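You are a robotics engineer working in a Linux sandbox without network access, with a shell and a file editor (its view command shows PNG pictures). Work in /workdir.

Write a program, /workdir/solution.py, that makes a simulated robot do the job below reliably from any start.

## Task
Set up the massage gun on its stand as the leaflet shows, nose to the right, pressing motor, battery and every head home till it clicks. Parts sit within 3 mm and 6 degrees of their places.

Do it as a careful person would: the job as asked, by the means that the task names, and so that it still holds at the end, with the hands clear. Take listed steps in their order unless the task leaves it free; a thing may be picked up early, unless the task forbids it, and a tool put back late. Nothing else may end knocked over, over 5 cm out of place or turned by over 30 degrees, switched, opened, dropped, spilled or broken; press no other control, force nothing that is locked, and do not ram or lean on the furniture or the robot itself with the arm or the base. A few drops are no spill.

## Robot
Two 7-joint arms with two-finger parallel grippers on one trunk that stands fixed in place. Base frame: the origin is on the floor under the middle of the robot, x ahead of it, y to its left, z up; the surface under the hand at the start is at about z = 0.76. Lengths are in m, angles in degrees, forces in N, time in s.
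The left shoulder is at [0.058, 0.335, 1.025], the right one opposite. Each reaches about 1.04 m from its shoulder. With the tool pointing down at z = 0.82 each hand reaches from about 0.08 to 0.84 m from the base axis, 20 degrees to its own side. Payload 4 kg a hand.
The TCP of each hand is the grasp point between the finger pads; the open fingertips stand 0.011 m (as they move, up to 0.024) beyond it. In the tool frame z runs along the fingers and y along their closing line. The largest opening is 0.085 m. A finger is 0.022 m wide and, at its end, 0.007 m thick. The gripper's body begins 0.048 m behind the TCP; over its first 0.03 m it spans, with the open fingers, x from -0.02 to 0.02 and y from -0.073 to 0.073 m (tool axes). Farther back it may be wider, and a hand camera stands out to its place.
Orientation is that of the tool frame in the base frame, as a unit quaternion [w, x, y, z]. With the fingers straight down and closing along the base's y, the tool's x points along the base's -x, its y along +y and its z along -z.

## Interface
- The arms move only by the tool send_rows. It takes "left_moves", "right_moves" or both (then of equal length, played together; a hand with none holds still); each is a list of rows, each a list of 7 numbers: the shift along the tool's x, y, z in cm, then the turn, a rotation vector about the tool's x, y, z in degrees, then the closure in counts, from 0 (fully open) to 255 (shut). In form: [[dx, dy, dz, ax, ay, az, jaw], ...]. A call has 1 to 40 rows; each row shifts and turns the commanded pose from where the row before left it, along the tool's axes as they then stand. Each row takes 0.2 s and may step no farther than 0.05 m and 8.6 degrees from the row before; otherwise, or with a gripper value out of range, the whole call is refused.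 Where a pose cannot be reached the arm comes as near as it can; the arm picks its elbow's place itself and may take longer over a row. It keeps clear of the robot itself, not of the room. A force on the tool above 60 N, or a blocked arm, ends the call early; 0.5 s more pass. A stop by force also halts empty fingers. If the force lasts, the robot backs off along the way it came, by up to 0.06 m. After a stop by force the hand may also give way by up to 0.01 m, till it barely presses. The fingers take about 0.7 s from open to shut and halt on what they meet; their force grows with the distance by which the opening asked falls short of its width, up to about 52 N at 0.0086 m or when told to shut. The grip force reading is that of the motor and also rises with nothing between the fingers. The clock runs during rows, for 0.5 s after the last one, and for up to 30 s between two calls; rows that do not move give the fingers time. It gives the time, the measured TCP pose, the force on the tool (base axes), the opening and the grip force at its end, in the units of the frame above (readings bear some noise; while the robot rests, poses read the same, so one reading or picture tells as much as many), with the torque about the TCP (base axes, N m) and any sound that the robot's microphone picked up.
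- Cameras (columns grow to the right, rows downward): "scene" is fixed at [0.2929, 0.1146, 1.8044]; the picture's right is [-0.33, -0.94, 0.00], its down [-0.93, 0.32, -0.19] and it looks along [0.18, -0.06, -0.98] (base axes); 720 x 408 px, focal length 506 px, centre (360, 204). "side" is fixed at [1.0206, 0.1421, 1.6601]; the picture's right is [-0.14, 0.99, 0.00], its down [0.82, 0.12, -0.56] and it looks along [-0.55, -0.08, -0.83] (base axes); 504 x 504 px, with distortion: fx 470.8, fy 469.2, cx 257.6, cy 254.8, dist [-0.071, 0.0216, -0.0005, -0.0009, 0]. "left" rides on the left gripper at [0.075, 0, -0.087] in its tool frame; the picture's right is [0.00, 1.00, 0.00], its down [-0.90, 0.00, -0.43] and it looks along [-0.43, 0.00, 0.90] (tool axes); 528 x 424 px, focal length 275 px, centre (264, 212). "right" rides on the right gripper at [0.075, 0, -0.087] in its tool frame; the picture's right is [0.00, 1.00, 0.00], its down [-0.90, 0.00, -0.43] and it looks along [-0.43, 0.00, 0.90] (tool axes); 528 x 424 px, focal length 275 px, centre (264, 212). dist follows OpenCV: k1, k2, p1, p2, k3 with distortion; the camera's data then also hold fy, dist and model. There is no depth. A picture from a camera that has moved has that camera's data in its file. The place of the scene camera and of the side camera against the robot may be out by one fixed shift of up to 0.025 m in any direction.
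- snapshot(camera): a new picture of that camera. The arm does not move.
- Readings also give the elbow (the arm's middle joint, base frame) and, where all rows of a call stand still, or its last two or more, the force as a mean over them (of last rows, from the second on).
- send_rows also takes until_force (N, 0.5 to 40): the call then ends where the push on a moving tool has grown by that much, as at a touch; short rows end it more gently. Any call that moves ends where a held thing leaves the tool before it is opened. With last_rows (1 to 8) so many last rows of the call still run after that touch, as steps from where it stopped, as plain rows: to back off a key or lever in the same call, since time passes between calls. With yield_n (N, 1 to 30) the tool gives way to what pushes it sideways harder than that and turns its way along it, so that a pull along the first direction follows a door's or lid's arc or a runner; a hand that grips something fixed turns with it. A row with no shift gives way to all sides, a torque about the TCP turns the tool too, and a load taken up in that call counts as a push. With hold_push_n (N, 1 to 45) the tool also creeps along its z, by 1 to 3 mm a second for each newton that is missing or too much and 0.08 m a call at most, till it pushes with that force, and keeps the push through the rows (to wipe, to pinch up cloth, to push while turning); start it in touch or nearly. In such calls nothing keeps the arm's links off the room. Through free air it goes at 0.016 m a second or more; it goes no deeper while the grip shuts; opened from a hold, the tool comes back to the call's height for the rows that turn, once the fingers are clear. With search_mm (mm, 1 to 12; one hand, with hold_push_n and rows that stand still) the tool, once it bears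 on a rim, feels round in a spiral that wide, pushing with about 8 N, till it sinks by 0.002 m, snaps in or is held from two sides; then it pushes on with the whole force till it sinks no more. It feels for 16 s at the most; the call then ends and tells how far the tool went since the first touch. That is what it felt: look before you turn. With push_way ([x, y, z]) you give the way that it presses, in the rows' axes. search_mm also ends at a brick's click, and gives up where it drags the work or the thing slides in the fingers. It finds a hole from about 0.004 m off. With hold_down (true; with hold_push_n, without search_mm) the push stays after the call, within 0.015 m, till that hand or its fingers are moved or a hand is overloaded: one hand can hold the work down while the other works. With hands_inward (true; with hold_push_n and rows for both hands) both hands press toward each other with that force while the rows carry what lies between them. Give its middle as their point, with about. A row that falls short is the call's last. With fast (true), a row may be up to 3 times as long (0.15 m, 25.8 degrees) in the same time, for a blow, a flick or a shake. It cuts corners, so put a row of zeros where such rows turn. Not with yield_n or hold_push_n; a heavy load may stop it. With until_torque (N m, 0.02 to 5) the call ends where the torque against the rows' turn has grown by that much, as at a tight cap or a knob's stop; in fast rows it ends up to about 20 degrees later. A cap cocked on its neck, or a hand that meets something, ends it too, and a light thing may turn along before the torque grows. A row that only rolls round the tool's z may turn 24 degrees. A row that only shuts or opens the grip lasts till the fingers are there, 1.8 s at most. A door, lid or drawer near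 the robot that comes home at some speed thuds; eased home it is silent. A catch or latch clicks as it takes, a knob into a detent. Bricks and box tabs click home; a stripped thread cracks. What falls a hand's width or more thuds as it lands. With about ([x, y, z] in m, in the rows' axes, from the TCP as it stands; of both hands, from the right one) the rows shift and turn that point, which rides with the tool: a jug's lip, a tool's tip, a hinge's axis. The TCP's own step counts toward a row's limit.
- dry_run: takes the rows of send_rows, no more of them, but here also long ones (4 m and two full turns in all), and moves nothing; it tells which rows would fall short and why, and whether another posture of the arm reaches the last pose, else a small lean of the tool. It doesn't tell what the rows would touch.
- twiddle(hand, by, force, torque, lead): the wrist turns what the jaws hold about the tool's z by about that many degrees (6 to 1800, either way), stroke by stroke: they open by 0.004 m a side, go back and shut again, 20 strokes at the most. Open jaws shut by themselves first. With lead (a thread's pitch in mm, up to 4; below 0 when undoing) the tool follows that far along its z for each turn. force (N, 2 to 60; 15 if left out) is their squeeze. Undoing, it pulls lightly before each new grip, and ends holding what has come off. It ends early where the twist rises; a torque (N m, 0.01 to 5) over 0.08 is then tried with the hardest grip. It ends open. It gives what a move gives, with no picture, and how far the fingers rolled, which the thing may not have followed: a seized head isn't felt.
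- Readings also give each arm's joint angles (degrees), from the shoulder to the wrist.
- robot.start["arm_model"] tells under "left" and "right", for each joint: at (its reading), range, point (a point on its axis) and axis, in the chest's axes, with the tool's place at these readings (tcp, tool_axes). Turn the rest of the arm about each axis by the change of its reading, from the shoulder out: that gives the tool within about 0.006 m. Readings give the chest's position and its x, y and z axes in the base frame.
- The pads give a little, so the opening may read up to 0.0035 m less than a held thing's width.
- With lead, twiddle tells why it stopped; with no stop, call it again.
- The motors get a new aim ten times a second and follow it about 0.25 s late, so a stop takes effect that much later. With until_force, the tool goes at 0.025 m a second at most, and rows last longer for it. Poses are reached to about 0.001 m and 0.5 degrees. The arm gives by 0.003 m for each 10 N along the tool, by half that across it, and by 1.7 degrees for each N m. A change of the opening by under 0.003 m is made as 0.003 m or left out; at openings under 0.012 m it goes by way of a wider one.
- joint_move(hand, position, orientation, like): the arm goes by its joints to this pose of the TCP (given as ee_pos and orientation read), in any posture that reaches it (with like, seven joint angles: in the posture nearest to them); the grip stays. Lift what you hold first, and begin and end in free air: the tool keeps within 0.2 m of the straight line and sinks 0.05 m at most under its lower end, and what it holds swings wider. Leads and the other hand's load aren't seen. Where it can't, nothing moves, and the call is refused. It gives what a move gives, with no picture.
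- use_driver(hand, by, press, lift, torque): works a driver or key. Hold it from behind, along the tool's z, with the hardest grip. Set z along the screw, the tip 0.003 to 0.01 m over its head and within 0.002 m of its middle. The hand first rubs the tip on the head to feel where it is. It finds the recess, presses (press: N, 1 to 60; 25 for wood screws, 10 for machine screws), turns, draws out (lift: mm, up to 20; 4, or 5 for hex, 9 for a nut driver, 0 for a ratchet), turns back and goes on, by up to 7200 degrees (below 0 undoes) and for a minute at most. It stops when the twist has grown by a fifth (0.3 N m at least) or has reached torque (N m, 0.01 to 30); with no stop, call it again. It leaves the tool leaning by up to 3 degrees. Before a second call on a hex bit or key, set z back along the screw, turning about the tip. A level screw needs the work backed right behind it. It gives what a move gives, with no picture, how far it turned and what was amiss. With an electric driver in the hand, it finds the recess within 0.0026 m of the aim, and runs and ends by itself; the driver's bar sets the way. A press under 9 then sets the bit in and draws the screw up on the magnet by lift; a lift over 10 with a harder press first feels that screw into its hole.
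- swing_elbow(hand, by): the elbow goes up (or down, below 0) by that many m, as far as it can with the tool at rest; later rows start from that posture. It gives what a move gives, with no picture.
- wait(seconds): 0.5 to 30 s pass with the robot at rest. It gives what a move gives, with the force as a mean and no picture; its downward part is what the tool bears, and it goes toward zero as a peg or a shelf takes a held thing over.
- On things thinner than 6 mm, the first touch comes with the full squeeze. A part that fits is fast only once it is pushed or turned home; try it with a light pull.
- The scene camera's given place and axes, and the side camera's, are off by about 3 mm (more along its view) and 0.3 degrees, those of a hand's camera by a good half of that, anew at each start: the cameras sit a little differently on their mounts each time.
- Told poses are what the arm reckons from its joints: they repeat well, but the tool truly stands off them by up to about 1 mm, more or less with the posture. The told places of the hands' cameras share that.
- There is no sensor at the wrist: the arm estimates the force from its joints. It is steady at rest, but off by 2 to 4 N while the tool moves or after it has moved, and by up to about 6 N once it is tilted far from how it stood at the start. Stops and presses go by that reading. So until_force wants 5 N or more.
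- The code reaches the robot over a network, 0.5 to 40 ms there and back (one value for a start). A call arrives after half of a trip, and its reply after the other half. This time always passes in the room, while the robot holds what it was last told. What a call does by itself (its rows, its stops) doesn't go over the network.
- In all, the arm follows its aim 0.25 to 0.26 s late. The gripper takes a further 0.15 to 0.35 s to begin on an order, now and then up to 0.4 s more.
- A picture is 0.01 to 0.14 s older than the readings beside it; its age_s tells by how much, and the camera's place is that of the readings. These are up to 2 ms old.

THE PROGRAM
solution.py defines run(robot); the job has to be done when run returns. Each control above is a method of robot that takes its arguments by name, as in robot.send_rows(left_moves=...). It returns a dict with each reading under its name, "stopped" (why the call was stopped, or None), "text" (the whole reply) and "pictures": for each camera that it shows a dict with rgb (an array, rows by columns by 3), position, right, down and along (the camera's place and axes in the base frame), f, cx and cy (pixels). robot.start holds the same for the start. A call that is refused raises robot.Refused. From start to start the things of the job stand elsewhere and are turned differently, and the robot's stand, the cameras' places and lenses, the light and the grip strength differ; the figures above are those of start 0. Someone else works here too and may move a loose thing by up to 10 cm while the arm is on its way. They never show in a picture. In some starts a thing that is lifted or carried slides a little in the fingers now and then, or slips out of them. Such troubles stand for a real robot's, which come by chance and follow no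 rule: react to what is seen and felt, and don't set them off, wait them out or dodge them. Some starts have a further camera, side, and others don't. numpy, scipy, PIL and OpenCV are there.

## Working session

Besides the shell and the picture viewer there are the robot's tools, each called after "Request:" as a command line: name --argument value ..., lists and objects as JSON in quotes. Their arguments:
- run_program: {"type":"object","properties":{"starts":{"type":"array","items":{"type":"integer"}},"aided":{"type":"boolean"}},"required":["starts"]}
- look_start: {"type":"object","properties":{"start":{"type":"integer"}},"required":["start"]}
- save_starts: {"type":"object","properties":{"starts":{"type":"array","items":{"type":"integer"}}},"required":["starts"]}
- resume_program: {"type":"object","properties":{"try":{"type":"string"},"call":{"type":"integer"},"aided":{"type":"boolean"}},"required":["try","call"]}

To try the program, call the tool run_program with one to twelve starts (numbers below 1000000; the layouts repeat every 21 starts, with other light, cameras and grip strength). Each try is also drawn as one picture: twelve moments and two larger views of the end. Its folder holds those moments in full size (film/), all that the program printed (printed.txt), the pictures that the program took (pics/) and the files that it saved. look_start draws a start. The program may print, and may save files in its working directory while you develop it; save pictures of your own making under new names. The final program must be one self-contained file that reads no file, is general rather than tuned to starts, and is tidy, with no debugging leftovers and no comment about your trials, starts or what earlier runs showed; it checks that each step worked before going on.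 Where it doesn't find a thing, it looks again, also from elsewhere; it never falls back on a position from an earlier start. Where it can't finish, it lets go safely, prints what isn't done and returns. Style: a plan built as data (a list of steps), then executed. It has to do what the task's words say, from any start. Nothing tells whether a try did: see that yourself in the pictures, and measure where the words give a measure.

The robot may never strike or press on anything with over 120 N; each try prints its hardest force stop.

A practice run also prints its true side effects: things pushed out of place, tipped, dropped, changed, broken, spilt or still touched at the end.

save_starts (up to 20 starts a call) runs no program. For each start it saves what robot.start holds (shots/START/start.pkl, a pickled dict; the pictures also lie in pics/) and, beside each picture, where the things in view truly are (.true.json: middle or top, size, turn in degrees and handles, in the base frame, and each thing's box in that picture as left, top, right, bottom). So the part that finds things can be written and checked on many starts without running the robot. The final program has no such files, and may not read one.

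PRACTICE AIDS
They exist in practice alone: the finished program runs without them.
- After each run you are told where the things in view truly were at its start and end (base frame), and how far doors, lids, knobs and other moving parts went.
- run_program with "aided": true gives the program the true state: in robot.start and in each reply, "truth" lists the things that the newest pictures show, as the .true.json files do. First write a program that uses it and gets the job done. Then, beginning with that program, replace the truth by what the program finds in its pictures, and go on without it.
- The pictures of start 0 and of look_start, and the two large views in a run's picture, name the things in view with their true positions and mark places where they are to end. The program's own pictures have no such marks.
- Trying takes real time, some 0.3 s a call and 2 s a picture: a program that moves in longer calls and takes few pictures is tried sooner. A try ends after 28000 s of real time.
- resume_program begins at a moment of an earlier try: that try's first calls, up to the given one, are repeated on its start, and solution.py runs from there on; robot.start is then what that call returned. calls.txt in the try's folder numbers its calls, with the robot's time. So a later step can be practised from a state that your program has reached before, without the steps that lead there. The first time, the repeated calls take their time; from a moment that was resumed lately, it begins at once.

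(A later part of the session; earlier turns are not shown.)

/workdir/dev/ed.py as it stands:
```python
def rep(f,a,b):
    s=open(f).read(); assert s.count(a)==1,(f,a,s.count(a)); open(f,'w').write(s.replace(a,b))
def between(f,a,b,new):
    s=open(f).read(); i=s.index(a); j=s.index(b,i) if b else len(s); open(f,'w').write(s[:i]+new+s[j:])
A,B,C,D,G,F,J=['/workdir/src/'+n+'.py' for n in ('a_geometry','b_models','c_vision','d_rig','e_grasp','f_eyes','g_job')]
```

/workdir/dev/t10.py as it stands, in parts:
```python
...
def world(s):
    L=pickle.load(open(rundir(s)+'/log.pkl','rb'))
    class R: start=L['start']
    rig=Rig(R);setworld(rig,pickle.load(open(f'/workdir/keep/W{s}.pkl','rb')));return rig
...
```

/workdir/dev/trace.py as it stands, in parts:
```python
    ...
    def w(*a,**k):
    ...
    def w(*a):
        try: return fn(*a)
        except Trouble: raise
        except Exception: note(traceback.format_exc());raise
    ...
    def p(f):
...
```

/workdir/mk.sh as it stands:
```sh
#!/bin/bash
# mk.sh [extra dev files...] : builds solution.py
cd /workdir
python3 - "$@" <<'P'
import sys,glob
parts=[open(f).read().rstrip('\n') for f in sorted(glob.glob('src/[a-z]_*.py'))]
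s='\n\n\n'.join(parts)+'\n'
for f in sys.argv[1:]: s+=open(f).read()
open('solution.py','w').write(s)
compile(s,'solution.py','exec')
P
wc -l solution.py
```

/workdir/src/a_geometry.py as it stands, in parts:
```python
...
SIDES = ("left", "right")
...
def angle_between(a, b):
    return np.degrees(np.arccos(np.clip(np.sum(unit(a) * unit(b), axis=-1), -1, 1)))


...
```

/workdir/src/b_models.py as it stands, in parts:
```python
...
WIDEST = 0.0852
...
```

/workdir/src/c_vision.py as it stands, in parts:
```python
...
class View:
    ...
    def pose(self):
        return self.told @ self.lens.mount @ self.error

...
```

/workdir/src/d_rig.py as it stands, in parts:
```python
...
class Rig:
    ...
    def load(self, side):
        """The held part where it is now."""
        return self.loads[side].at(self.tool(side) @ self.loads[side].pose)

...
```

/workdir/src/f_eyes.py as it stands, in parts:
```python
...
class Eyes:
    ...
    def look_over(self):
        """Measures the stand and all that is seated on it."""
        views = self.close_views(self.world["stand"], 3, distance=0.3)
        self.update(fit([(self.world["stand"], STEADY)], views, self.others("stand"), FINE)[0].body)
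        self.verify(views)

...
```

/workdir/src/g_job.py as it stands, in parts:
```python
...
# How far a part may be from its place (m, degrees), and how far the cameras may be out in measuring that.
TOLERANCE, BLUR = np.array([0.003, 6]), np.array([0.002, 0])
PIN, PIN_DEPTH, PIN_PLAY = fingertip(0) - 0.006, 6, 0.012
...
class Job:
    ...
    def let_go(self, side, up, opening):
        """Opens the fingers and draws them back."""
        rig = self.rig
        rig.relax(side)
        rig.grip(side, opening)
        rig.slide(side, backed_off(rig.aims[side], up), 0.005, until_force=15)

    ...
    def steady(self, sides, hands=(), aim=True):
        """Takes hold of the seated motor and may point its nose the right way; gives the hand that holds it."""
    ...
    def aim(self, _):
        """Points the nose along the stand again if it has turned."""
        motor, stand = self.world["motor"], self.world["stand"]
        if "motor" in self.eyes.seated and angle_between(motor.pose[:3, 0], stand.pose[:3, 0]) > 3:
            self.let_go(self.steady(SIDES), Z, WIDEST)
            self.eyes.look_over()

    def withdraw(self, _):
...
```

```bash
cd /workdir; for d in runs/029_start46677 runs/029_start27335 runs/029_start64066 runs/029_start2355; do echo == $d; grep -E 'steady|ball|grasp motor' $d/notes.txt | cut -c1-700; done; cat dev/ends.py
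```

```text
== runs/029_start46677
[37 50s] locate ball q0.52 err[-1.4 -1.9 1.1] t0/0
[173 278s] grasp motor w51.7/52 err[0.1 -0.2 -0.0] t1/0
[213 326s] locate ball q0.74 err[0.1 -0.5 -0.4] t0/0
[213 326s] next_move ball direct r2.0 p45 z49 w46+20
[230 354s] grasp ball w45.6/46 err[0.1 0.8 -0.6] t0/0
[253 388s] measure ball n3 q0.66 host0.41 chg 0.8mm 2.5deg off[0.9 1.9 59.5] 2.5deg err[0.7 -0.5 -0.8] t88/90
[258 395s] measure ball n2 q0.69 host0.44 chg 0.7mm 2.0deg off[-1.8 -1.8 27.0] 1.8deg err[1.1 -0.1 0.7] t92/92
[267 408s] grasp motor w51.7/52 err[-0.1 -0.6 0.0] t0/0
[268 409s] steady left
[270 413s] enter ball F3:5.6/[0.9 0.7]/0.2 B[0.5 1.8 0.3] True
[276 418s] press ball F7:5.6/[1.1 0.6]/0.2 B[0.9 1.4 0.3] | F10:5.4/[1.7 0.5]/0.5 B[1.5 0.9 0.3] | F15:4.7/[1.5 0.4]/0.4 B[1.3 0.6 0.3] | F18:3.8/[1.9 0.5]/0.5 B[1.4 0.6 0.3] | F18:0.8/[0.8 0.0]/0.6 B[0.9 -0.1 0.4] click | F4:-0.1/[-0.0 0.3]/0.6 B[0.2 0.8 0.3] True
[282 431s] install DONE ball
[628 908s] verify battery:0.3mm 0.1deg handle:1.4mm 0.7deg motor:1.3mm 1.7deg ball:0.5mm 0.1deg fork:0.4mm 0.4deg wedge:0.7mm 3.0deg thumb:0.6mm 0.9deg cushion:0.6mm 0.5deg bullet:0.4mm 0.2deg flat:0.4mm 0.1deg
== runs/029_start27335
[36 48s] locate ball q0.58 err[-0.5 -0.5 0.9] t0/0
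[193 303s] grasp motor w51.6/52 err[-0.2 -0.4 -0.7] t0/0
[234 356s] locate ball q0.55 err[-0.4 0.0 -0.2] t0/0
[234 356s] next_move ball direct r1.4 p45 z47 w46+20
[252 387s] grasp ball w45.2/46 err[-0.4 0.1 -0.5] t0/0
[272 416s] measure ball n3 q0.78 host0.50 chg 1.8mm 1.5deg off[-1.1 -1.3 62.1] 1.6deg err[0.1 0.1 0.3] t91/90
[277 422s] measure ball n2 q0.63 host0.41 chg 1.0mm 0.9deg off[0.3 1.0 26.2] 0.8deg err[-0.9 -0.3 -0.4] t90/89
[294 450s] grasp motor w51.6/52 err[-0.2 0.3 0.1] t0/0
[295 450s] steady left
[297 454s] enter ball F5:10.7/[0.9 0.9]/0.2 B[0.3 0.4 -0.2] True
[308 463s] press ball F7:10.6/[0.9 0.8]/0.2 B[0.6 0.1 -0.2] | F11:10.9/[1.8 0.8]/0.3 B[1.1 0.2 0.1] | F10:6.2/[1.6 0.4]/0.5 B[0.9 -1.0 0.1] | F14:5.9/[1.8 0.7]/0.6 B[1.2 -1.3 0.2] | F15:4.9/[1.6 0.6]/0.8 B[1.5 -1.6 0.2] | F18:4.2/[2.4 0.4]/0.4 B[1.5 -1.4 0.2] | F21:3.9/[1.8 0.4]/0.7 B[1.0 -1.4 0.1] | F24:3.9/[2.2 0.5]/0.7 B[1.3 -1.4 0.2] | F24:0.7/[1.1 0.5]/0.9 B[0.8 -1.6 0.0] | F27:-0.5/[1.5 -0.2]/0.7 B[1.0 -1.7 0.0] click | F4:-0.5/[1.3 -0.4]/0.5 B[0.8 -1.2 -0.1] True
[314 474s] install DONE ball
[745 1093s] verify battery:0.6mm 0.6deg handle:1.2mm 0.6deg motor:1.1mm 1.5deg ball:1.4mm 2.6deg fork:0.8mm 1.0deg wedge:1.2mm 1.4deg thumb:1.1mm 3.6deg cushion:0.3mm 0.2deg bullet:0.9mm 0.6deg flat:0.4mm 0.4deg
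== runs/029_start64066
[35 48s] locate ball q0.63 err[-0.8 -0.8 0.9] t0/0
[212 350s] grasp motor w51.4/52 err[0.6 -0.4 0.5] t1/0
[253 400s] locate ball q0.73 err[-0.4 -0.5 0.3] t0/0
[253 400s] next_move ball direct r0.9 p45 z43 w46+20
[266 419s] grasp ball w44.4/46 err[0.6 -0.5 -0.1] t0/0
[287 449s] measure ball n3 q0.74 host0.50 chg 0.7mm 1.2deg off[-0.1 0.6 59.5] 0.8deg err[0.3 -0.4 1.1] t91/90
[292 456s] measure ball n2 q0.60 host0.45 chg 0.3mm 0.8deg off[-0.2 0.3 26.7] 0.5deg err[0.8 0.2 1.0] t90/89
[310 485s] grasp motor w51.4/52 err[-0.4 -0.0 0.6] t0/0
[311 486s] steady left
[313 490s] enter ball F3:11.4/[0.6 0.9]/0.2 B[-0.1 0.6 0.4] True
[325 499s] press ball F6:11.3/[0.8 0.6]/0.5 B[0.2 0.1 0.3] | F8:11.4/[1.2 0.5]/0.6 B[0.9 -0.2 0.2] | F11:10.5/[1.9 0.4]/0.6 B[1.4 -0.5 0.3] | F13:4.6/[1.3 -0.1]/0.7 B[0.8 -1.8 0.2] | F14:4.6/[1.3 0.2]/0.9 B[1.1 -1.3 0.1] | F15:4.5/[1.9 0.4]/0.9 B[1.6 -1.3 0.3] | F17:4.1/[2.0 0.4]/1.0 B[1.8 -1.3 0.3] | F20:3.6/[1.9 0.3]/0.7 B[1.2 -1.3 0.3] | F23:3.1/[1.6 0.4]/1.1 B[1.5 -1.4 0.3] | F26:3.4/[0.8 0.7]/1.0 B[0.8 -0.5 0.3] | F28:-1.2/[1.2 -0.4]/0.8 B[0.5 -2.0 0.2] click | F3:-1.3/[0.7 -0.3]/0.7 B[0.2 -1.7 0.1] True
[331 510s] install DONE ball
[718 1047s] verify battery:0.8mm 0.2deg handle:1.0mm 0.4deg motor:1.6mm 0.5deg ball:0.4mm 0.2deg fork:0.6mm 1.2deg wedge:0.8mm 2.0deg thumb:0.8mm 2.3deg cushion:0.3mm 0.6deg bullet:0.6mm 0.4deg flat:0.4mm 0.2deg
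== runs/029_start2355
[35 48s] locate ball q0.62 err[1.7 -1.0 -1.2] t0/0
[196 330s] grasp motor w51.4/52 err[0.8 0.7 -1.2] t1/0
[242 390s] locate ball q0.62 err[1.5 -0.5 -0.3] t0/0
[242 390s] next_move ball direct r0.6 p30 z41 w46+20
[254 409s] grasp ball w45.1/46 err[1.3 -1.3 -0.4] t0/0
[275 442s] measure ball n3 q0.72 host0.44 chg 3.1mm 8.7deg off[-3.3 9.4 60.7] 9.1deg err[1.0 -1.0 -0.1] t93/92
[275 442s] !! the ball has slid in the fingers
[292 467s] measure ball n3 q0.69 host0.42 chg 0.7mm 0.5deg off[-0.3 -0.4 60.4] 0.4deg err[0.9 -0.1 0.2] t90/89
[297 473s] measure ball n2 q0.70 host0.39 chg 0.6mm 0.3deg off[0.4 0.6 25.8] 0.2deg err[1.4 0.0 0.5] t90/89
[309 492s] grasp motor w51.4/52 err[-0.1 -0.7 -0.7] t0/0
[310 493s] steady left
[312 496s] enter ball F2:10.8/[-0.0 0.8]/0.2 B[0.7 0.6 0.1] True
[323 506s] press ball F5:10.7/[0.2 0.5]/0.4 B[1.1 0.1 0.1] | F8:10.8/[1.1 0.5]/0.5 B[1.5 -0.3 0.3] | F10:5.4/[-0.1 -0.2]/0.3 B[1.0 -1.5 0.2] | F12:5.3/[0.1 -0.1]/0.5 B[1.0 -1.4 0.2] | F15:4.4/[0.6 -0.0]/0.7 B[1.4 -1.4 0.2] | F17:4.4/[0.7 0.2]/0.8 B[1.6 -1.1 0.3] | F21:4.1/[0.9 0.2]/0.9 B[1.6 -1.2 0.3] | F23:3.9/[0.4 0.9]/0.9 B[1.2 -0.8 0.2] | F24:2.8/[0.8 0.5]/0.7 B[1.4 -1.1 0.3] | F27:-0.2/[1.1 0.2]/0.7 B[1.3 -1.6 0.3] click | F4:-0.2/[1.4 -0.1]/0.4 B[1.4 -1.4 0.3] True
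[329 518s] install DONE ball
[688 1022s] verify battery:0.3mm 0.3deg handle:0.6mm 0.6deg motor:1.0mm 1.7deg ball:1.1mm 0.8deg fork:1.3mm 0.5deg wedge:1.1mm 2.3deg thumb:1.0mm 3.6deg cushion:0.7mm 0.2deg bullet:0.8mm 0.9deg flat:0.3mm 0.6deg
# ends.py RUN... : true end offsets in the stand's frame (from the aided truth)
import sys,glob,pickle,numpy as np
for r in sys.argv[1:]:
  for d in sorted(glob.glob(f'/workdir/runs/{r}_start*')):
    T=pickle.load(open(d+'/log.pkl','rb'))['truth']
    N={n+' head':(-125+50*i,-35) for i,n in enumerate('flat bullet fork wedge thumb cushion'.split())};N['spare battery']=(105,35);N['gun stand']=(0,0)
    a=np.array([complex(*v) for v in N.values()]);b=np.array([complex(*T[n]['centre'][:2])*1000 for n in N])
    R=np.sum((b-b.mean())*np.conj(a-a.mean()));R/=abs(R)
    f=lambda n:(complex(*T[n]['centre'][:2])*1000-b.mean())/R+a.mean()
    y=np.degrees(np.angle(R))
    print(d.split('/')[-1],'yaw %.1f'%y,'res %.1f'%max(abs(f(n)-complex(*v)) for n,v in N.items()),*(f"{n.split()[k]} {np.round(f(n)-c,1)}" for n,k,c in (('gun handle',1,-40+35j),('gun motor',1,-37+35j),('ball head',0,60+35j))),
      'nose %.1f'%(T['gun motor']['yaw']-y),'tilts',[T[n]['tilt'] for n in ('gun handle','gun motor','ball head')],[round((T[n+' head']['yaw']-y+90)%180-90,1) for n in ('fork','wedge','thumb')])
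```

```bash
cd /workdir; cat src/f_eyes.py; ls dev
```

```text
# ------------------------------------------------- keeping track of things

WIDE = (0.04, 0.025, 0.016)
LEVEL = leeway((15, 15, 0.3), (0.05, 0.05, 10))
# Each large thing's pieces, those that it is searched by, the height of its foot in mm and its likely headings.
SCENERY = {
    "stand": (stand_solids(), range(1, 12, 2), BOARD_HEIGHT, range(0, 360, 5)),
    "board": (board_solids(), [0], 0, range(-180, 0, 3)),
    "box": (box_solids(), [0, 1], 0, range(-90, 90, 6)),
    "leaflet": (leaflet_solids(), [0], 0, range(-150, -30, 4)),
}
EASIEST_FIRST = ("flat", "bullet", "fork", "wedge", "thumb", "motor", "cushion", "handle", "battery", "ball")
# Where the left camera looks from, and at what, to see the whole table; the right one mirrors it.
OVERVIEWS = np.array([[(0.62, 0.1, 1.24), (0.66, 0.12, 0.78)], [(0.38, 0.2, 1.25), (0.68, 0.18, 0.78)],
                      [(0.6, 0.5, 1.22), (0.72, 0.25, 0.78)]])
UNSEEN = Body("unseen", [block((400, 740), (-900, 900), (0, 170)), block((740, 1300), (-900, 900), (0, 280))],
              shift(TABLE_Z * Z))
SIGHT_LINES = np.array([direction(a, e) for a in range(0, 360, 30) for e in (20, 35, 50, 65)] + [direction(0, 88)])
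LITTER = Body("litter", [block((400, 1300), (-900, 900), (0, 45))], shift(TABLE_Z * Z))
HOST_GIVE = {"handle": leeway((0.6, 0.6, 0.3), (0.3, 0.3, 0.01)), "motor": leeway((1.5, 1.5, 0.5), (0.6, 0.6, 5))}
# How a part may slip between the pads, in the tool's axes: a little, and by the steps that are tried besides.
PINCHED, PINCHED_BALL = leeway((3, 0.5, 3), (2, 6, 2)), leeway((3, 0.5, 3), 6)
SMALL_SLIPS = ([turn(Y, way * angle) for angle in (10, 20, 32) for way in (1, -1)]
               + [shift(way * 0.007 * axis) for axis in (X, Z) for way in (1, -1)])
LARGE_SLIPS = [shift([x * MM, 0, z * MM]) @ turn(Y, angle) for x in range(-24, 25, 12) for z in range(-12, 25, 12)
               for angle in (0, 22, -22, 45, -45, 70, -70)]
# Slips that a part's shape lends itself to, in its own axes: the ball rolls, the handle slides along.
OWN_SLIPS = {"ball": [shift(0.053 * Z) @ turn(direction(azimuth, 0), angle) @ shift(-0.053 * Z)
                      for angle, spacing in ((14, 60), (30, 30), (48, 30)) for azimuth in range(0, 360, spacing)],
             "handle": [shift(z * MM * Z) for z in range(-45, 16, 4)]}


def apart(a, b):
    return np.linalg.norm(a.centre() - b.centre())


def play(part, pads):
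    """The leeway of a part that is pinched between pads at a pose."""
    axes = part.pose[:3, :3].T @ pads[:3, :3]
    lever = np.cross(np.eye(3), moved(inverse(pads), part.centre())).T
    pinched = PINCHED_BALL if part.name == "ball" else PINCHED
    give = np.block([[axes, axes @ lever], [np.zeros((3, 3)), axes]]) @ pinched
    return np.diag([1, 1, 1, 1, 1, 0.1 if part.name == "thumb" else 1]) @ give


class Eyes:
    """Keeps what the rig knows of the things up to date."""

    def __init__(self, rig):
        self.rig, self.world = rig, rig.world
        self.seated = []
        self.last_seen = {}

    def others(self, *names):
        return [body for name, body in self.world.items() if name not in names and body.solids[0].paint]

    def loose(self):
        return [name for name in PARTS if name in self.world and name not in self.seated]

    def update(self, body):
        """Takes a thing's new pose; what is seated on it goes along."""
        before, self.world[body.name] = self.world.get(body.name), body
        for rider in (self.world[name] for name in self.seated if SOCKETS[name][0] == body.name):
            self.update(rider.at(body.pose @ inverse(before.pose) @ rider.pose))

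    def forget(self, part):
        self.last_seen[part.name] = ground(part.centre(), self.others(part.name)) + 0.02 * Z
        self.world.pop(part.name, None)

    def close_view(self, points, sides, distance, hiding, earlier=(), lowest=30, across=0 * Z, **options):
        """A picture of some points from where the bodies hide least of them, unlike the earlier views."""
        target = (points.min(0) + points.max(0)) / 2
        eyes, costs = [], []
        for line in SIGHT_LINES[SIGHT_LINES[:, 2] > np.sin(np.radians(lowest))]:
            eye = target + distance * line
            lengths = np.linalg.norm(points - eye, axis=1)
            hidden = np.mean(first_hits(hiding, eye, unit(points - eye))[0] < lengths - 0.002)
            alike = sum(2 * max(0, 1 - angle_between(line, view.eye - target) / 60) for view in earlier)
            for stretch in (1, 1.3, 1.7):
                eyes.append(target + distance * stretch * line)
                costs.append(4 * hidden + alike + 2.5 * (line @ across) ** 2 + stretch - 1)
        return self.rig.look(sides, target, eyes, costs, **options)

    def close_views(self, body, count, sides=SIDES, distance=0.19, earlier=()):
        points = moved(body.pose, body.corners[::len(body.corners) // 40 + 1])
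        views = list(earlier)
        for _ in range(count):
            views.append(self.close_view(points, sides, distance, self.others(body.name), views, keep_clear=[LITTER]))
        return views

    def overviews(self, scatter):
        """Pictures of the whole table, taken from well above whatever may stand on it."""
        views = []
        for side, mirror in zip(SIDES, ([1, 1, 1], [1, -1, 1])):
            for eye, target in OVERVIEWS * mirror:
                offsets = self.rig.random.normal(0, scatter, 3) + np.r_[[0 * Z], 0.05 * np.eye(3), -0.05 * np.eye(3)]
                views.append(self.rig.look([side], target, eye + offsets, np.sign(np.arange(len(offsets))), [UNSEEN]))
        return views

    def find_large(self, name, views):
        solids, marks, foot, headings = SCENERY[name]
        known = [self.world[earlier] for earlier in itertools.takewhile(name.__ne__, SCENERY) if earlier in self.world]
        guesses = search(views, Body(name, solids), [solids[i] for i in marks], TABLE_Z + foot * MM, headings, known)
        return best_fit([(guess, LEVEL) for guess in guesses], views, known, (WIDE, FINE[:4]))

    def find_part(self, name, views, near=None):
        found = locate(self.world.get(name) or Body(name, part_solids(name)), views, self.others(name), near)
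        if found and found.quality > 0:
            self.world[name] = found.body

    def survey(self):
        """Finds everything on the table, and learns from the stand's rings how the cameras sit."""
        views = []
        if not self.world:
            self.world["unseen"] = UNSEEN
        for scatter in (0, 0.03, 0.05):
            views += self.overviews(scatter)
            stand = self.find_large("stand", views)
            if stand and stand.quality > LIKELY:
                break
        else:
            raise Trouble("the stand is nowhere to be seen")
        self.world.pop("unseen", None)
        self.update(stand.body)
        balance(views, stand.body)
        for name in list(SCENERY)[1:]:
            found = self.find_large(name, views)
            if found:
                self.world[name] = found.body
        self.world.update({heap.name: heap for heap in heaps(views, self.world["board"])})
        self.verify(views)
        held = [load.name for load in self.rig.loads.values()]
        for name in EASIEST_FIRST:
            if name not in self.seated + held:
                self.find_part(name, views)
        for side in SIDES:
            views += self.close_views(self.world["stand"], 2, [side], 0.25)
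        self.update(fit([(self.world["stand"], LEVEL)], views, self.others("stand"), FINE, calibrate=True)[0].body)
        self.update(fit([(self.world["board"], LEVEL)], views, self.others("board"), FINE)[0].body)

    def verify(self, views):
        """Measures the seated parts; one that even a closer look doesn't bear out is lost, with what it carries."""
        for name in list(self.seated):
            part = self.world[name]
            give = leeway(2, (2, 2, 10 if PARTS[name].symmetry else 0.01))
            found = fit([(part, give)], views, self.others(name), FINE)[0]
            if found.quality < FAIR:
                found = fit([(part, give)], self.close_views(part, 2), self.others(name), FINE)[0]
            if found.quality < 0 or SOCKETS[name][0] not in ["stand", *self.seated]:
                self.seated.remove(name)
                self.forget(part)
            else:
                self.update(found.body)

    def look_over(self):
        """Measures the stand and all that is seated on it."""
        views = self.close_views(self.world["stand"], 3, distance=0.3)
        self.update(fit([(self.world["stand"], STEADY)], views, self.others("stand"), FINE)[0].body)
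        self.verify(views)

    def search_near(self, name):
        if name in self.last_seen:
            area = Body(name, [block((-80, 80), (-80, 80), (0, 20))], shift(self.last_seen[name]))
            self.find_part(name, self.close_views(area, 3, distance=0.34), self.last_seen[name])

    def search_everywhere(self, name):
        self.find_part(name, self.overviews(0.03))

    def inspect(self, name):
        """Measures a loose part from close by, searching ever more widely if it isn't where it was."""
        for find, enough in ((None, LIKELY), (self.search_near, LIKELY / 2), (self.search_everywhere, LIKELY / 2)):
            if find:
                find(name)
            for _ in range(2):
                guess = self.world.get(name)
                if guess is None:
                    break
                views = self.close_views(guess, 2)
                found = locate(guess, views, self.others(name), guess.centre())
                if found is None or found.quality < enough:
                    self.forget(guess)
                    break
                self.world[name] = found.body
                if apart(found.body, guess) < 0.03:
                    self.check_neighbours(found.body, views)
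                    return views
        raise Trouble(f"the {name} is nowhere to be seen")

    def check_neighbours(self, part, views):
        for neighbour in [self.world[name] for name in self.loose() if name != part.name]:
            if apart(neighbour, part) < 0.12:
                found = locate(neighbour, views, self.others(neighbour.name), neighbour.centre())
                if found and found.quality > FAIR:
                    self.update(found.body)

    def follow_stand(self, guess):
        """Measures the stand and the board after the stand was pushed to about some pose."""
        self.update(self.world["stand"].at(guess))
        views = self.close_views(self.world["stand"], 3, distance=0.27)
        guesses = [(self.world["stand"].at(guess @ turn(Z, angle)), LEVEL) for angle in (0, 10, -10)]
        found = best_fit(guesses, views, self.others("stand"), (WIDE[1:], FINE))
        if found.quality < FAIR:
            return self.survey()
        self.update(found.body)
        self.update(fit([(self.world["board"], LEVEL)], views, self.others("board"), FINE)[0].body)

    def find_held(self, side, views):
        """How a part sits in the fingers, out of which it may have slid a little or far."""
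        part, pads = self.rig.load(side), self.rig.pads(side)
        host = self.world[SOCKETS[part.name][0]]

        def judge(found):
            """What a guess hides of the host counts against it."""
            hiding = self.others(host.name) + [found.body]
            return found._replace(evidence=found.evidence + sum(
                find_edges(host, view, hiding, 2 * MM).evidence.sum() for view in views))

        def slipped(slips):
            return [pads @ slip @ inverse(pads) @ part.pose for slip in slips]

        def tried(poses, rounds, scale):
            guesses = [(part.at(pose), scale * play(part.at(pose), pads)) for pose in poses]
            return best_fit(guesses, views, self.others(), rounds, judge)

        best = tried([part.pose], [FINE[1:-1]], 1)
        small = slipped(SMALL_SLIPS) + [part.pose @ slip for slip in OWN_SLIPS.get(part.name, [])]
        for poses, rounds, scale in ((small, [FINE[1:-1]], 1), (slipped(LARGE_SLIPS), (COARSE, FINE), 2)):
            found = tried(poses, rounds, scale)
            if found.evidence > best.evidence + 8:
                best = found
            if best.quality > FAIR:
                break
        return best.body

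    def measure(self, side, views, part):
        """Fits a held part together with what takes it; gives the fits of both."""
        host, give = SOCKETS[part.name][0], play(part, self.rig.pads(side)) / 2
        for names in dict.fromkeys([("stand",), tuple(dict.fromkeys(["stand", host]))]):
            guesses = [(self.world[name], HOST_GIVE.get(name, STEADY)) for name in names]
            held, *hosts = fit([(part, give), *guesses], views, self.others(*names), FINE[1:])
            for found in hosts:
                self.update(found.body)
        return held, hosts[-1]
col.py
collect.py
collect2.py
dups.py
e1.py
e2.py
e3.py
e4.py
e5.py
ed.py
ends.py
fake.py
kin.py
lib0.py
off.py
plan.sh
shape.py
sum.sh
t1.py
t10.py
t11.py
t12.py
t13.py
t14.py
t15.py
t16.py
t17.py
t18.py
t19.py
t2.py
t20.py
t21.py
t22.py
t23.py
t24.py
t25.py
t26.py
t27.py
t28.py
t29.py
t3.py
t30.py
t31.py
t32.py
t33.py
t34.py
t4.py
t40.py
t41.py
t42.py
t5.py
t50.py
t51.py
t52.py
t53.py
t54.py
t6.py
t7.py
t8.py
t9.py
trace.py
wrap.py
x1.py
x2.py
x3.py
x4.py
x4a.py
```

```bash
cd /workdir; ls -la runs/029_start778 | head -30; ls runs | tail -30; cat runs/029_start778/printed.txt; grep -h '] steady' runs/0{2[0-9]}_*/notes.txt | wc -l; for f in runs/02[0-9]_*/notes.txt; do n=$(grep -c '] verify' $f); [ $n -gt 1 ] && { echo $f; grep '] verify' $f | cut -c1-110; }; done 2>/dev/null | head -60
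```

```text
total 2500
drwxr-xr-x  4 agent agent    4096 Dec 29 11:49 .
drwxr-xr-x 91 agent agent    4096 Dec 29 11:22 ..
-rw-r--r--  1 agent agent   15862 Jan  1  1970 calls.txt
drwxr-xr-x  2 agent agent    4096 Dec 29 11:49 film
-rw-r--r--  1 agent agent 1816204 Jan  1  1970 film.png
-rw-r--r--  1 agent agent  554395 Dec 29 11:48 log.pkl
-rw-r--r--  1 agent agent    8877 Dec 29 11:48 notes.txt
drwxr-xr-x  2 agent agent   12288 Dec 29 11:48 pics
-rw-r--r--  1 agent agent      47 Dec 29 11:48 printed.txt
-rw-r--r--  1 agent agent  126640 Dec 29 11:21 solution.py
026_start11
026_start19
026_start20
026_start3
026_start6
026_start7
026_start9
027_start6
028_start21
028_start23
028_start25
028_start26
028_start27
028_start29
028_start31
028_start32
028_start33
028_start34
029_start116673
029_start16326
029_start168019
029_start2355
029_start259265
029_start27335
029_start46677
029_start5443
029_start64066
029_start778
029_start8491
029_start86117
Not done: check the set (out of place: thumb).
0grep: runs/0{2[0-9]}_*/notes.txt: No such file or directory
```

```bash
cd /workdir; sed -n 262,284p runs/029_start46677/calls.txt; python3 - <<'P'
import pickle,glob,numpy as np
for d in sorted(glob.glob('runs/02[89]_start*')):
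    L=pickle.load(open(d+'/log.pkl','rb'))
    out=[]
    for e in L['log']:
        if e['tag'].startswith('grasp') and 'ball' in [n for n,_ in e['loads'].values()]:
            T=e['truth'];w=e['world']
            yaw=lambda p:np.degrees(np.arctan2(p[1,0],p[0,0]))
            from scipy.spatial.transform import Rotation as R
            q=e['now'][e['side']+'_orientation'];M=R.from_quat([*q[1:],q[0]]).as_matrix()
            out.append(f"true motor {T['gun motor']['yaw']} stand {T['gun stand']['yaw']} | est motor {yaw(w['motor']):.1f} stand {yaw(w['stand']):.1f} | z {M[:,2].round(2)} y {M[:,1].round(2)} tcp-motor {((np.array(e['now'][e['side']+'_ee_pos'])-w['motor'][:3,3])*1000).round(0)}")
    T=L['truth'];w=L['worlds'][-1]['world']
    b=np.array(T['ball head']['centre'])-T['gun motor']['centre']
    print(d[9:],out[-1] if out else '', f"end true {np.degrees(np.arctan2(b[1],b[0])):.1f} est {yaw(w['motor']):.1f} st {yaw(w['stand']):.1f}")
P
```

```text
262 401.6 s joint_move
263 402.6 s wait
264 402.6 s snapshot
265 403.4 s send_rows
266 406.3 s send_rows
267 408.1 s send_rows
268 408.8 s send_rows
269 409.9 s send_rows
270 413.4 s send_rows
271 414.1 s send_rows
272 414.8 s send_rows
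273 415.6 s send_rows
274 416.3 s send_rows
275 417.0 s send_rows
276 418.5 s send_rows
277 420.0 s send_rows
278 421.4 s send_rows
279 424.4 s send_rows
280 425.9 s send_rows
281 427.2 s send_rows
282 430.9 s send_rows
283 432.7 s joint_move
284 433.7 s wait
start21 true motor -91.0 stand -91.0 | est motor -90.5 stand -90.8 | z [-0.01  0.   -1.  ] y [-1.    0.01  0.01] tcp-motor [  1.   0. 106.] end true -90.6 est -90.4 st -91.0
start23 true motor -98.0 stand -98.0 | est motor -98.6 stand -98.5 | z [-0.   -0.01 -1.  ] y [ 0.99 -0.15 -0.  ] tcp-motor [  0.   0. 106.] end true -97.7 est -97.4 st -98.5
start25 true motor -88.0 stand -88.0 | est motor -87.7 stand -87.5 | z [ 0.01 -0.26 -0.96] y [1.   0.04 0.  ] tcp-motor [ -2.   9. 106.] end true -88.2 est -87.8 st -87.7
start26 true motor -90.0 stand -90.0 | est motor -90.2 stand -90.0 | z [-0.01 -0.26 -0.97] y [ 1.   -0.   -0.01] tcp-motor [  1.  10. 106.] end true -90.6 est -90.3 st -89.9
start27 true motor -90.0 stand -89.0 | est motor -90.3 stand -88.7 | z [-0.01 -0.5  -0.86] y [ 1.   -0.01 -0.  ] tcp-motor [  0.  19. 104.] end true -87.0 est -87.2 st -88.5
start29 true motor -88.0 stand -88.0 | est motor -88.3 stand -88.4 | z [ 0.02 -0.5  -0.87] y [1.   0.03 0.  ] tcp-motor [ -1.  19. 103.] end true -87.6 est -87.6 st -88.4
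start31 true motor -95.0 stand -95.0 | est motor -94.7 stand -94.8 | z [-0.04 -0.5  -0.87] y [ 1.   -0.08 -0.  ] tcp-motor [  2.  18. 103.] end true -94.1 est -94.3 st -94.8
start32 true motor -97.0 stand -96.0 | est motor -97.2 stand -96.4 | z [ 0.22 -0.29 -0.93] y [ 0.96 -0.12  0.26] tcp-motor [-16.  11. 103.] end true -95.3 est -95.9 st -96.4
start33 true motor -91.0 stand -91.0 | est motor -90.5 stand -90.7 | z [-0.01 -0.26 -0.97] y [-1.    0.01  0.  ] tcp-motor [  0.   9. 105.] end true -90.6 est -90.2 st -90.8
start34 true motor -90.0 stand -90.0 | est motor -90.2 stand -90.2 | z [ 0.01 -0.26 -0.97] y [ 1.   -0.    0.01] tcp-motor [ -1.   9. 106.] end true -90.0 est -89.7 st -90.2
start116673 true motor -92.0 stand -92.0 | est motor -92.2 stand -91.8 | z [-0.01 -0.5  -0.87] y [ 1.   -0.04  0.01] tcp-motor [  0.  19. 104.] end true -91.2 est -91.0 st -91.8
start16326 true motor -89.0 stand -89.0 | est motor -88.6 stand -88.5 | z [-0. -0. -1.] y [-1.   -0.02  0.  ] tcp-motor [  1.   1. 106.] end true -87.6 est -87.4 st -88.6
start168019 true motor -91.0 stand -91.0 | est motor -90.7 stand -90.9 | z [-0.01 -0.5  -0.87] y [-1.    0.01  0.  ] tcp-motor [  1.  18. 104.] end true -90.0 est -90.1 st -91.1
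start2355 true motor -89.0 stand -90.0 | est motor -89.6 stand -89.5 | z [ 0.   -0.5  -0.87] y [-1.   -0.01  0.  ] tcp-motor [ -0.  19. 104.] end true -88.2 est -88.0 st -89.6
start259265 true motor -92.0 stand -93.0 | est motor -92.4 stand -92.7 | z [ 0.23 -0.28 -0.93] y [ 0.97 -0.04  0.25] tcp-motor [-16.  11. 104.] end true -91.8 est -91.7 st -92.5
start27335 true motor -91.0 stand -91.0 | est motor -90.5 stand -90.6 | z [-0.01 -0.5  -0.87] y [ 1.   -0.01 -0.  ] tcp-motor [  1.  19. 104.] end true -89.4 est -89.2 st -90.7
start46677 true motor -90.0 stand -90.0 | est motor -90.1 stand -89.8 | z [-0.  0. -1.] y [ 1.   -0.01 -0.  ] tcp-motor [ -1.   0. 106.] end true -88.2 est -88.2 st -89.8
start5443 true motor -87.0 stand -88.0 | est motor -87.0 stand -87.5 | z [ 0.01 -0.26 -0.97] y [-1.   -0.05  0.  ] tcp-motor [ -0.   9. 106.] end true -86.5 est -86.8 st -87.5
start64066 true motor -90.0 stand -90.0 | est motor -89.7 stand -90.0 | z [-0.   -0.26 -0.97] y [ 1.    0.01 -0.  ] tcp-motor [ -0.   9. 106.] end true -90.0 est -89.7 st -89.9
start778 true motor -88.0 stand -89.0 | est motor -88.3 stand -88.4 | z [ 0.01 -0.26 -0.96] y [1.   0.03 0.  ] tcp-motor [ -1.   9. 106.] end true -87.6 est -87.4 st -88.4
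start8491 true motor -91.0 stand -90.0 | est motor -90.9 stand -89.9 | z [-0.   -0.26 -0.97] y [ 1.   -0.01 -0.  ] tcp-motor [  0.  10. 106.] end true -88.2 est -88.6 st -90.0
start86117 true motor -92.0 stand -91.0 | est motor -91.7 stand -91.0 | z [-0.  0. -1.] y [-1.    0.03  0.  ] tcp-motor [  1.  -0. 106.] end true -91.2 est -91.0 st -90.9
```

```bash
cd /workdir; cp -r src src_bak7; python3 - <<'P'
exec(open('dev/ed.py').read())
f='src/g_job.py'
s=open(f).read()
s=s.replace("np.array([0.003, 6]), np.array([0.002, 0])","np.array([0.003, 6]), np.array([0.002, 4])\nNOSE_PLAY = 1.2")
old='''        motor, stand = self.world["motor"], self.world["stand"]
        if "motor" in self.eyes.seated and angle_between(motor.pose[:3, 0], stand.pose[:3, 0]) > 3:
            self.let_go(self.steady(SIDES), Z, WIDEST)
            self.eyes.look_over()
'''
new='''        if "motor" in self.eyes.seated:
            nose, across = self.world["motor"].pose[:3, 0], self.world["stand"].pose[:3, 1]
            if abs(angle_between(nose, across) - 90) > NOSE_PLAY:
                self.let_go(self.steady(SIDES), Z, WIDEST)
                self.eyes.look_over()
'''
assert old in s
s=s.replace(old,new)
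open(f,'w').write(s)
P
printf '\nNOSE_PLAY = 0\n' > dev/always_aim.py; ./mk.sh dev/wrap.py dev/trace.py dev/always_aim.py; python3 -c "
for s in (430,431,872,873,1301,1724,2143,3067,4211,5009,6120,7341): print(s,s%21,end='; ')"
```

```text
2477 solution.py
430 10; 431 11; 872 11; 873 12; 1301 20; 1724 2; 2143 1; 3067 1; 4211 11; 5009 11; 6120 9; 7341 12; 
```

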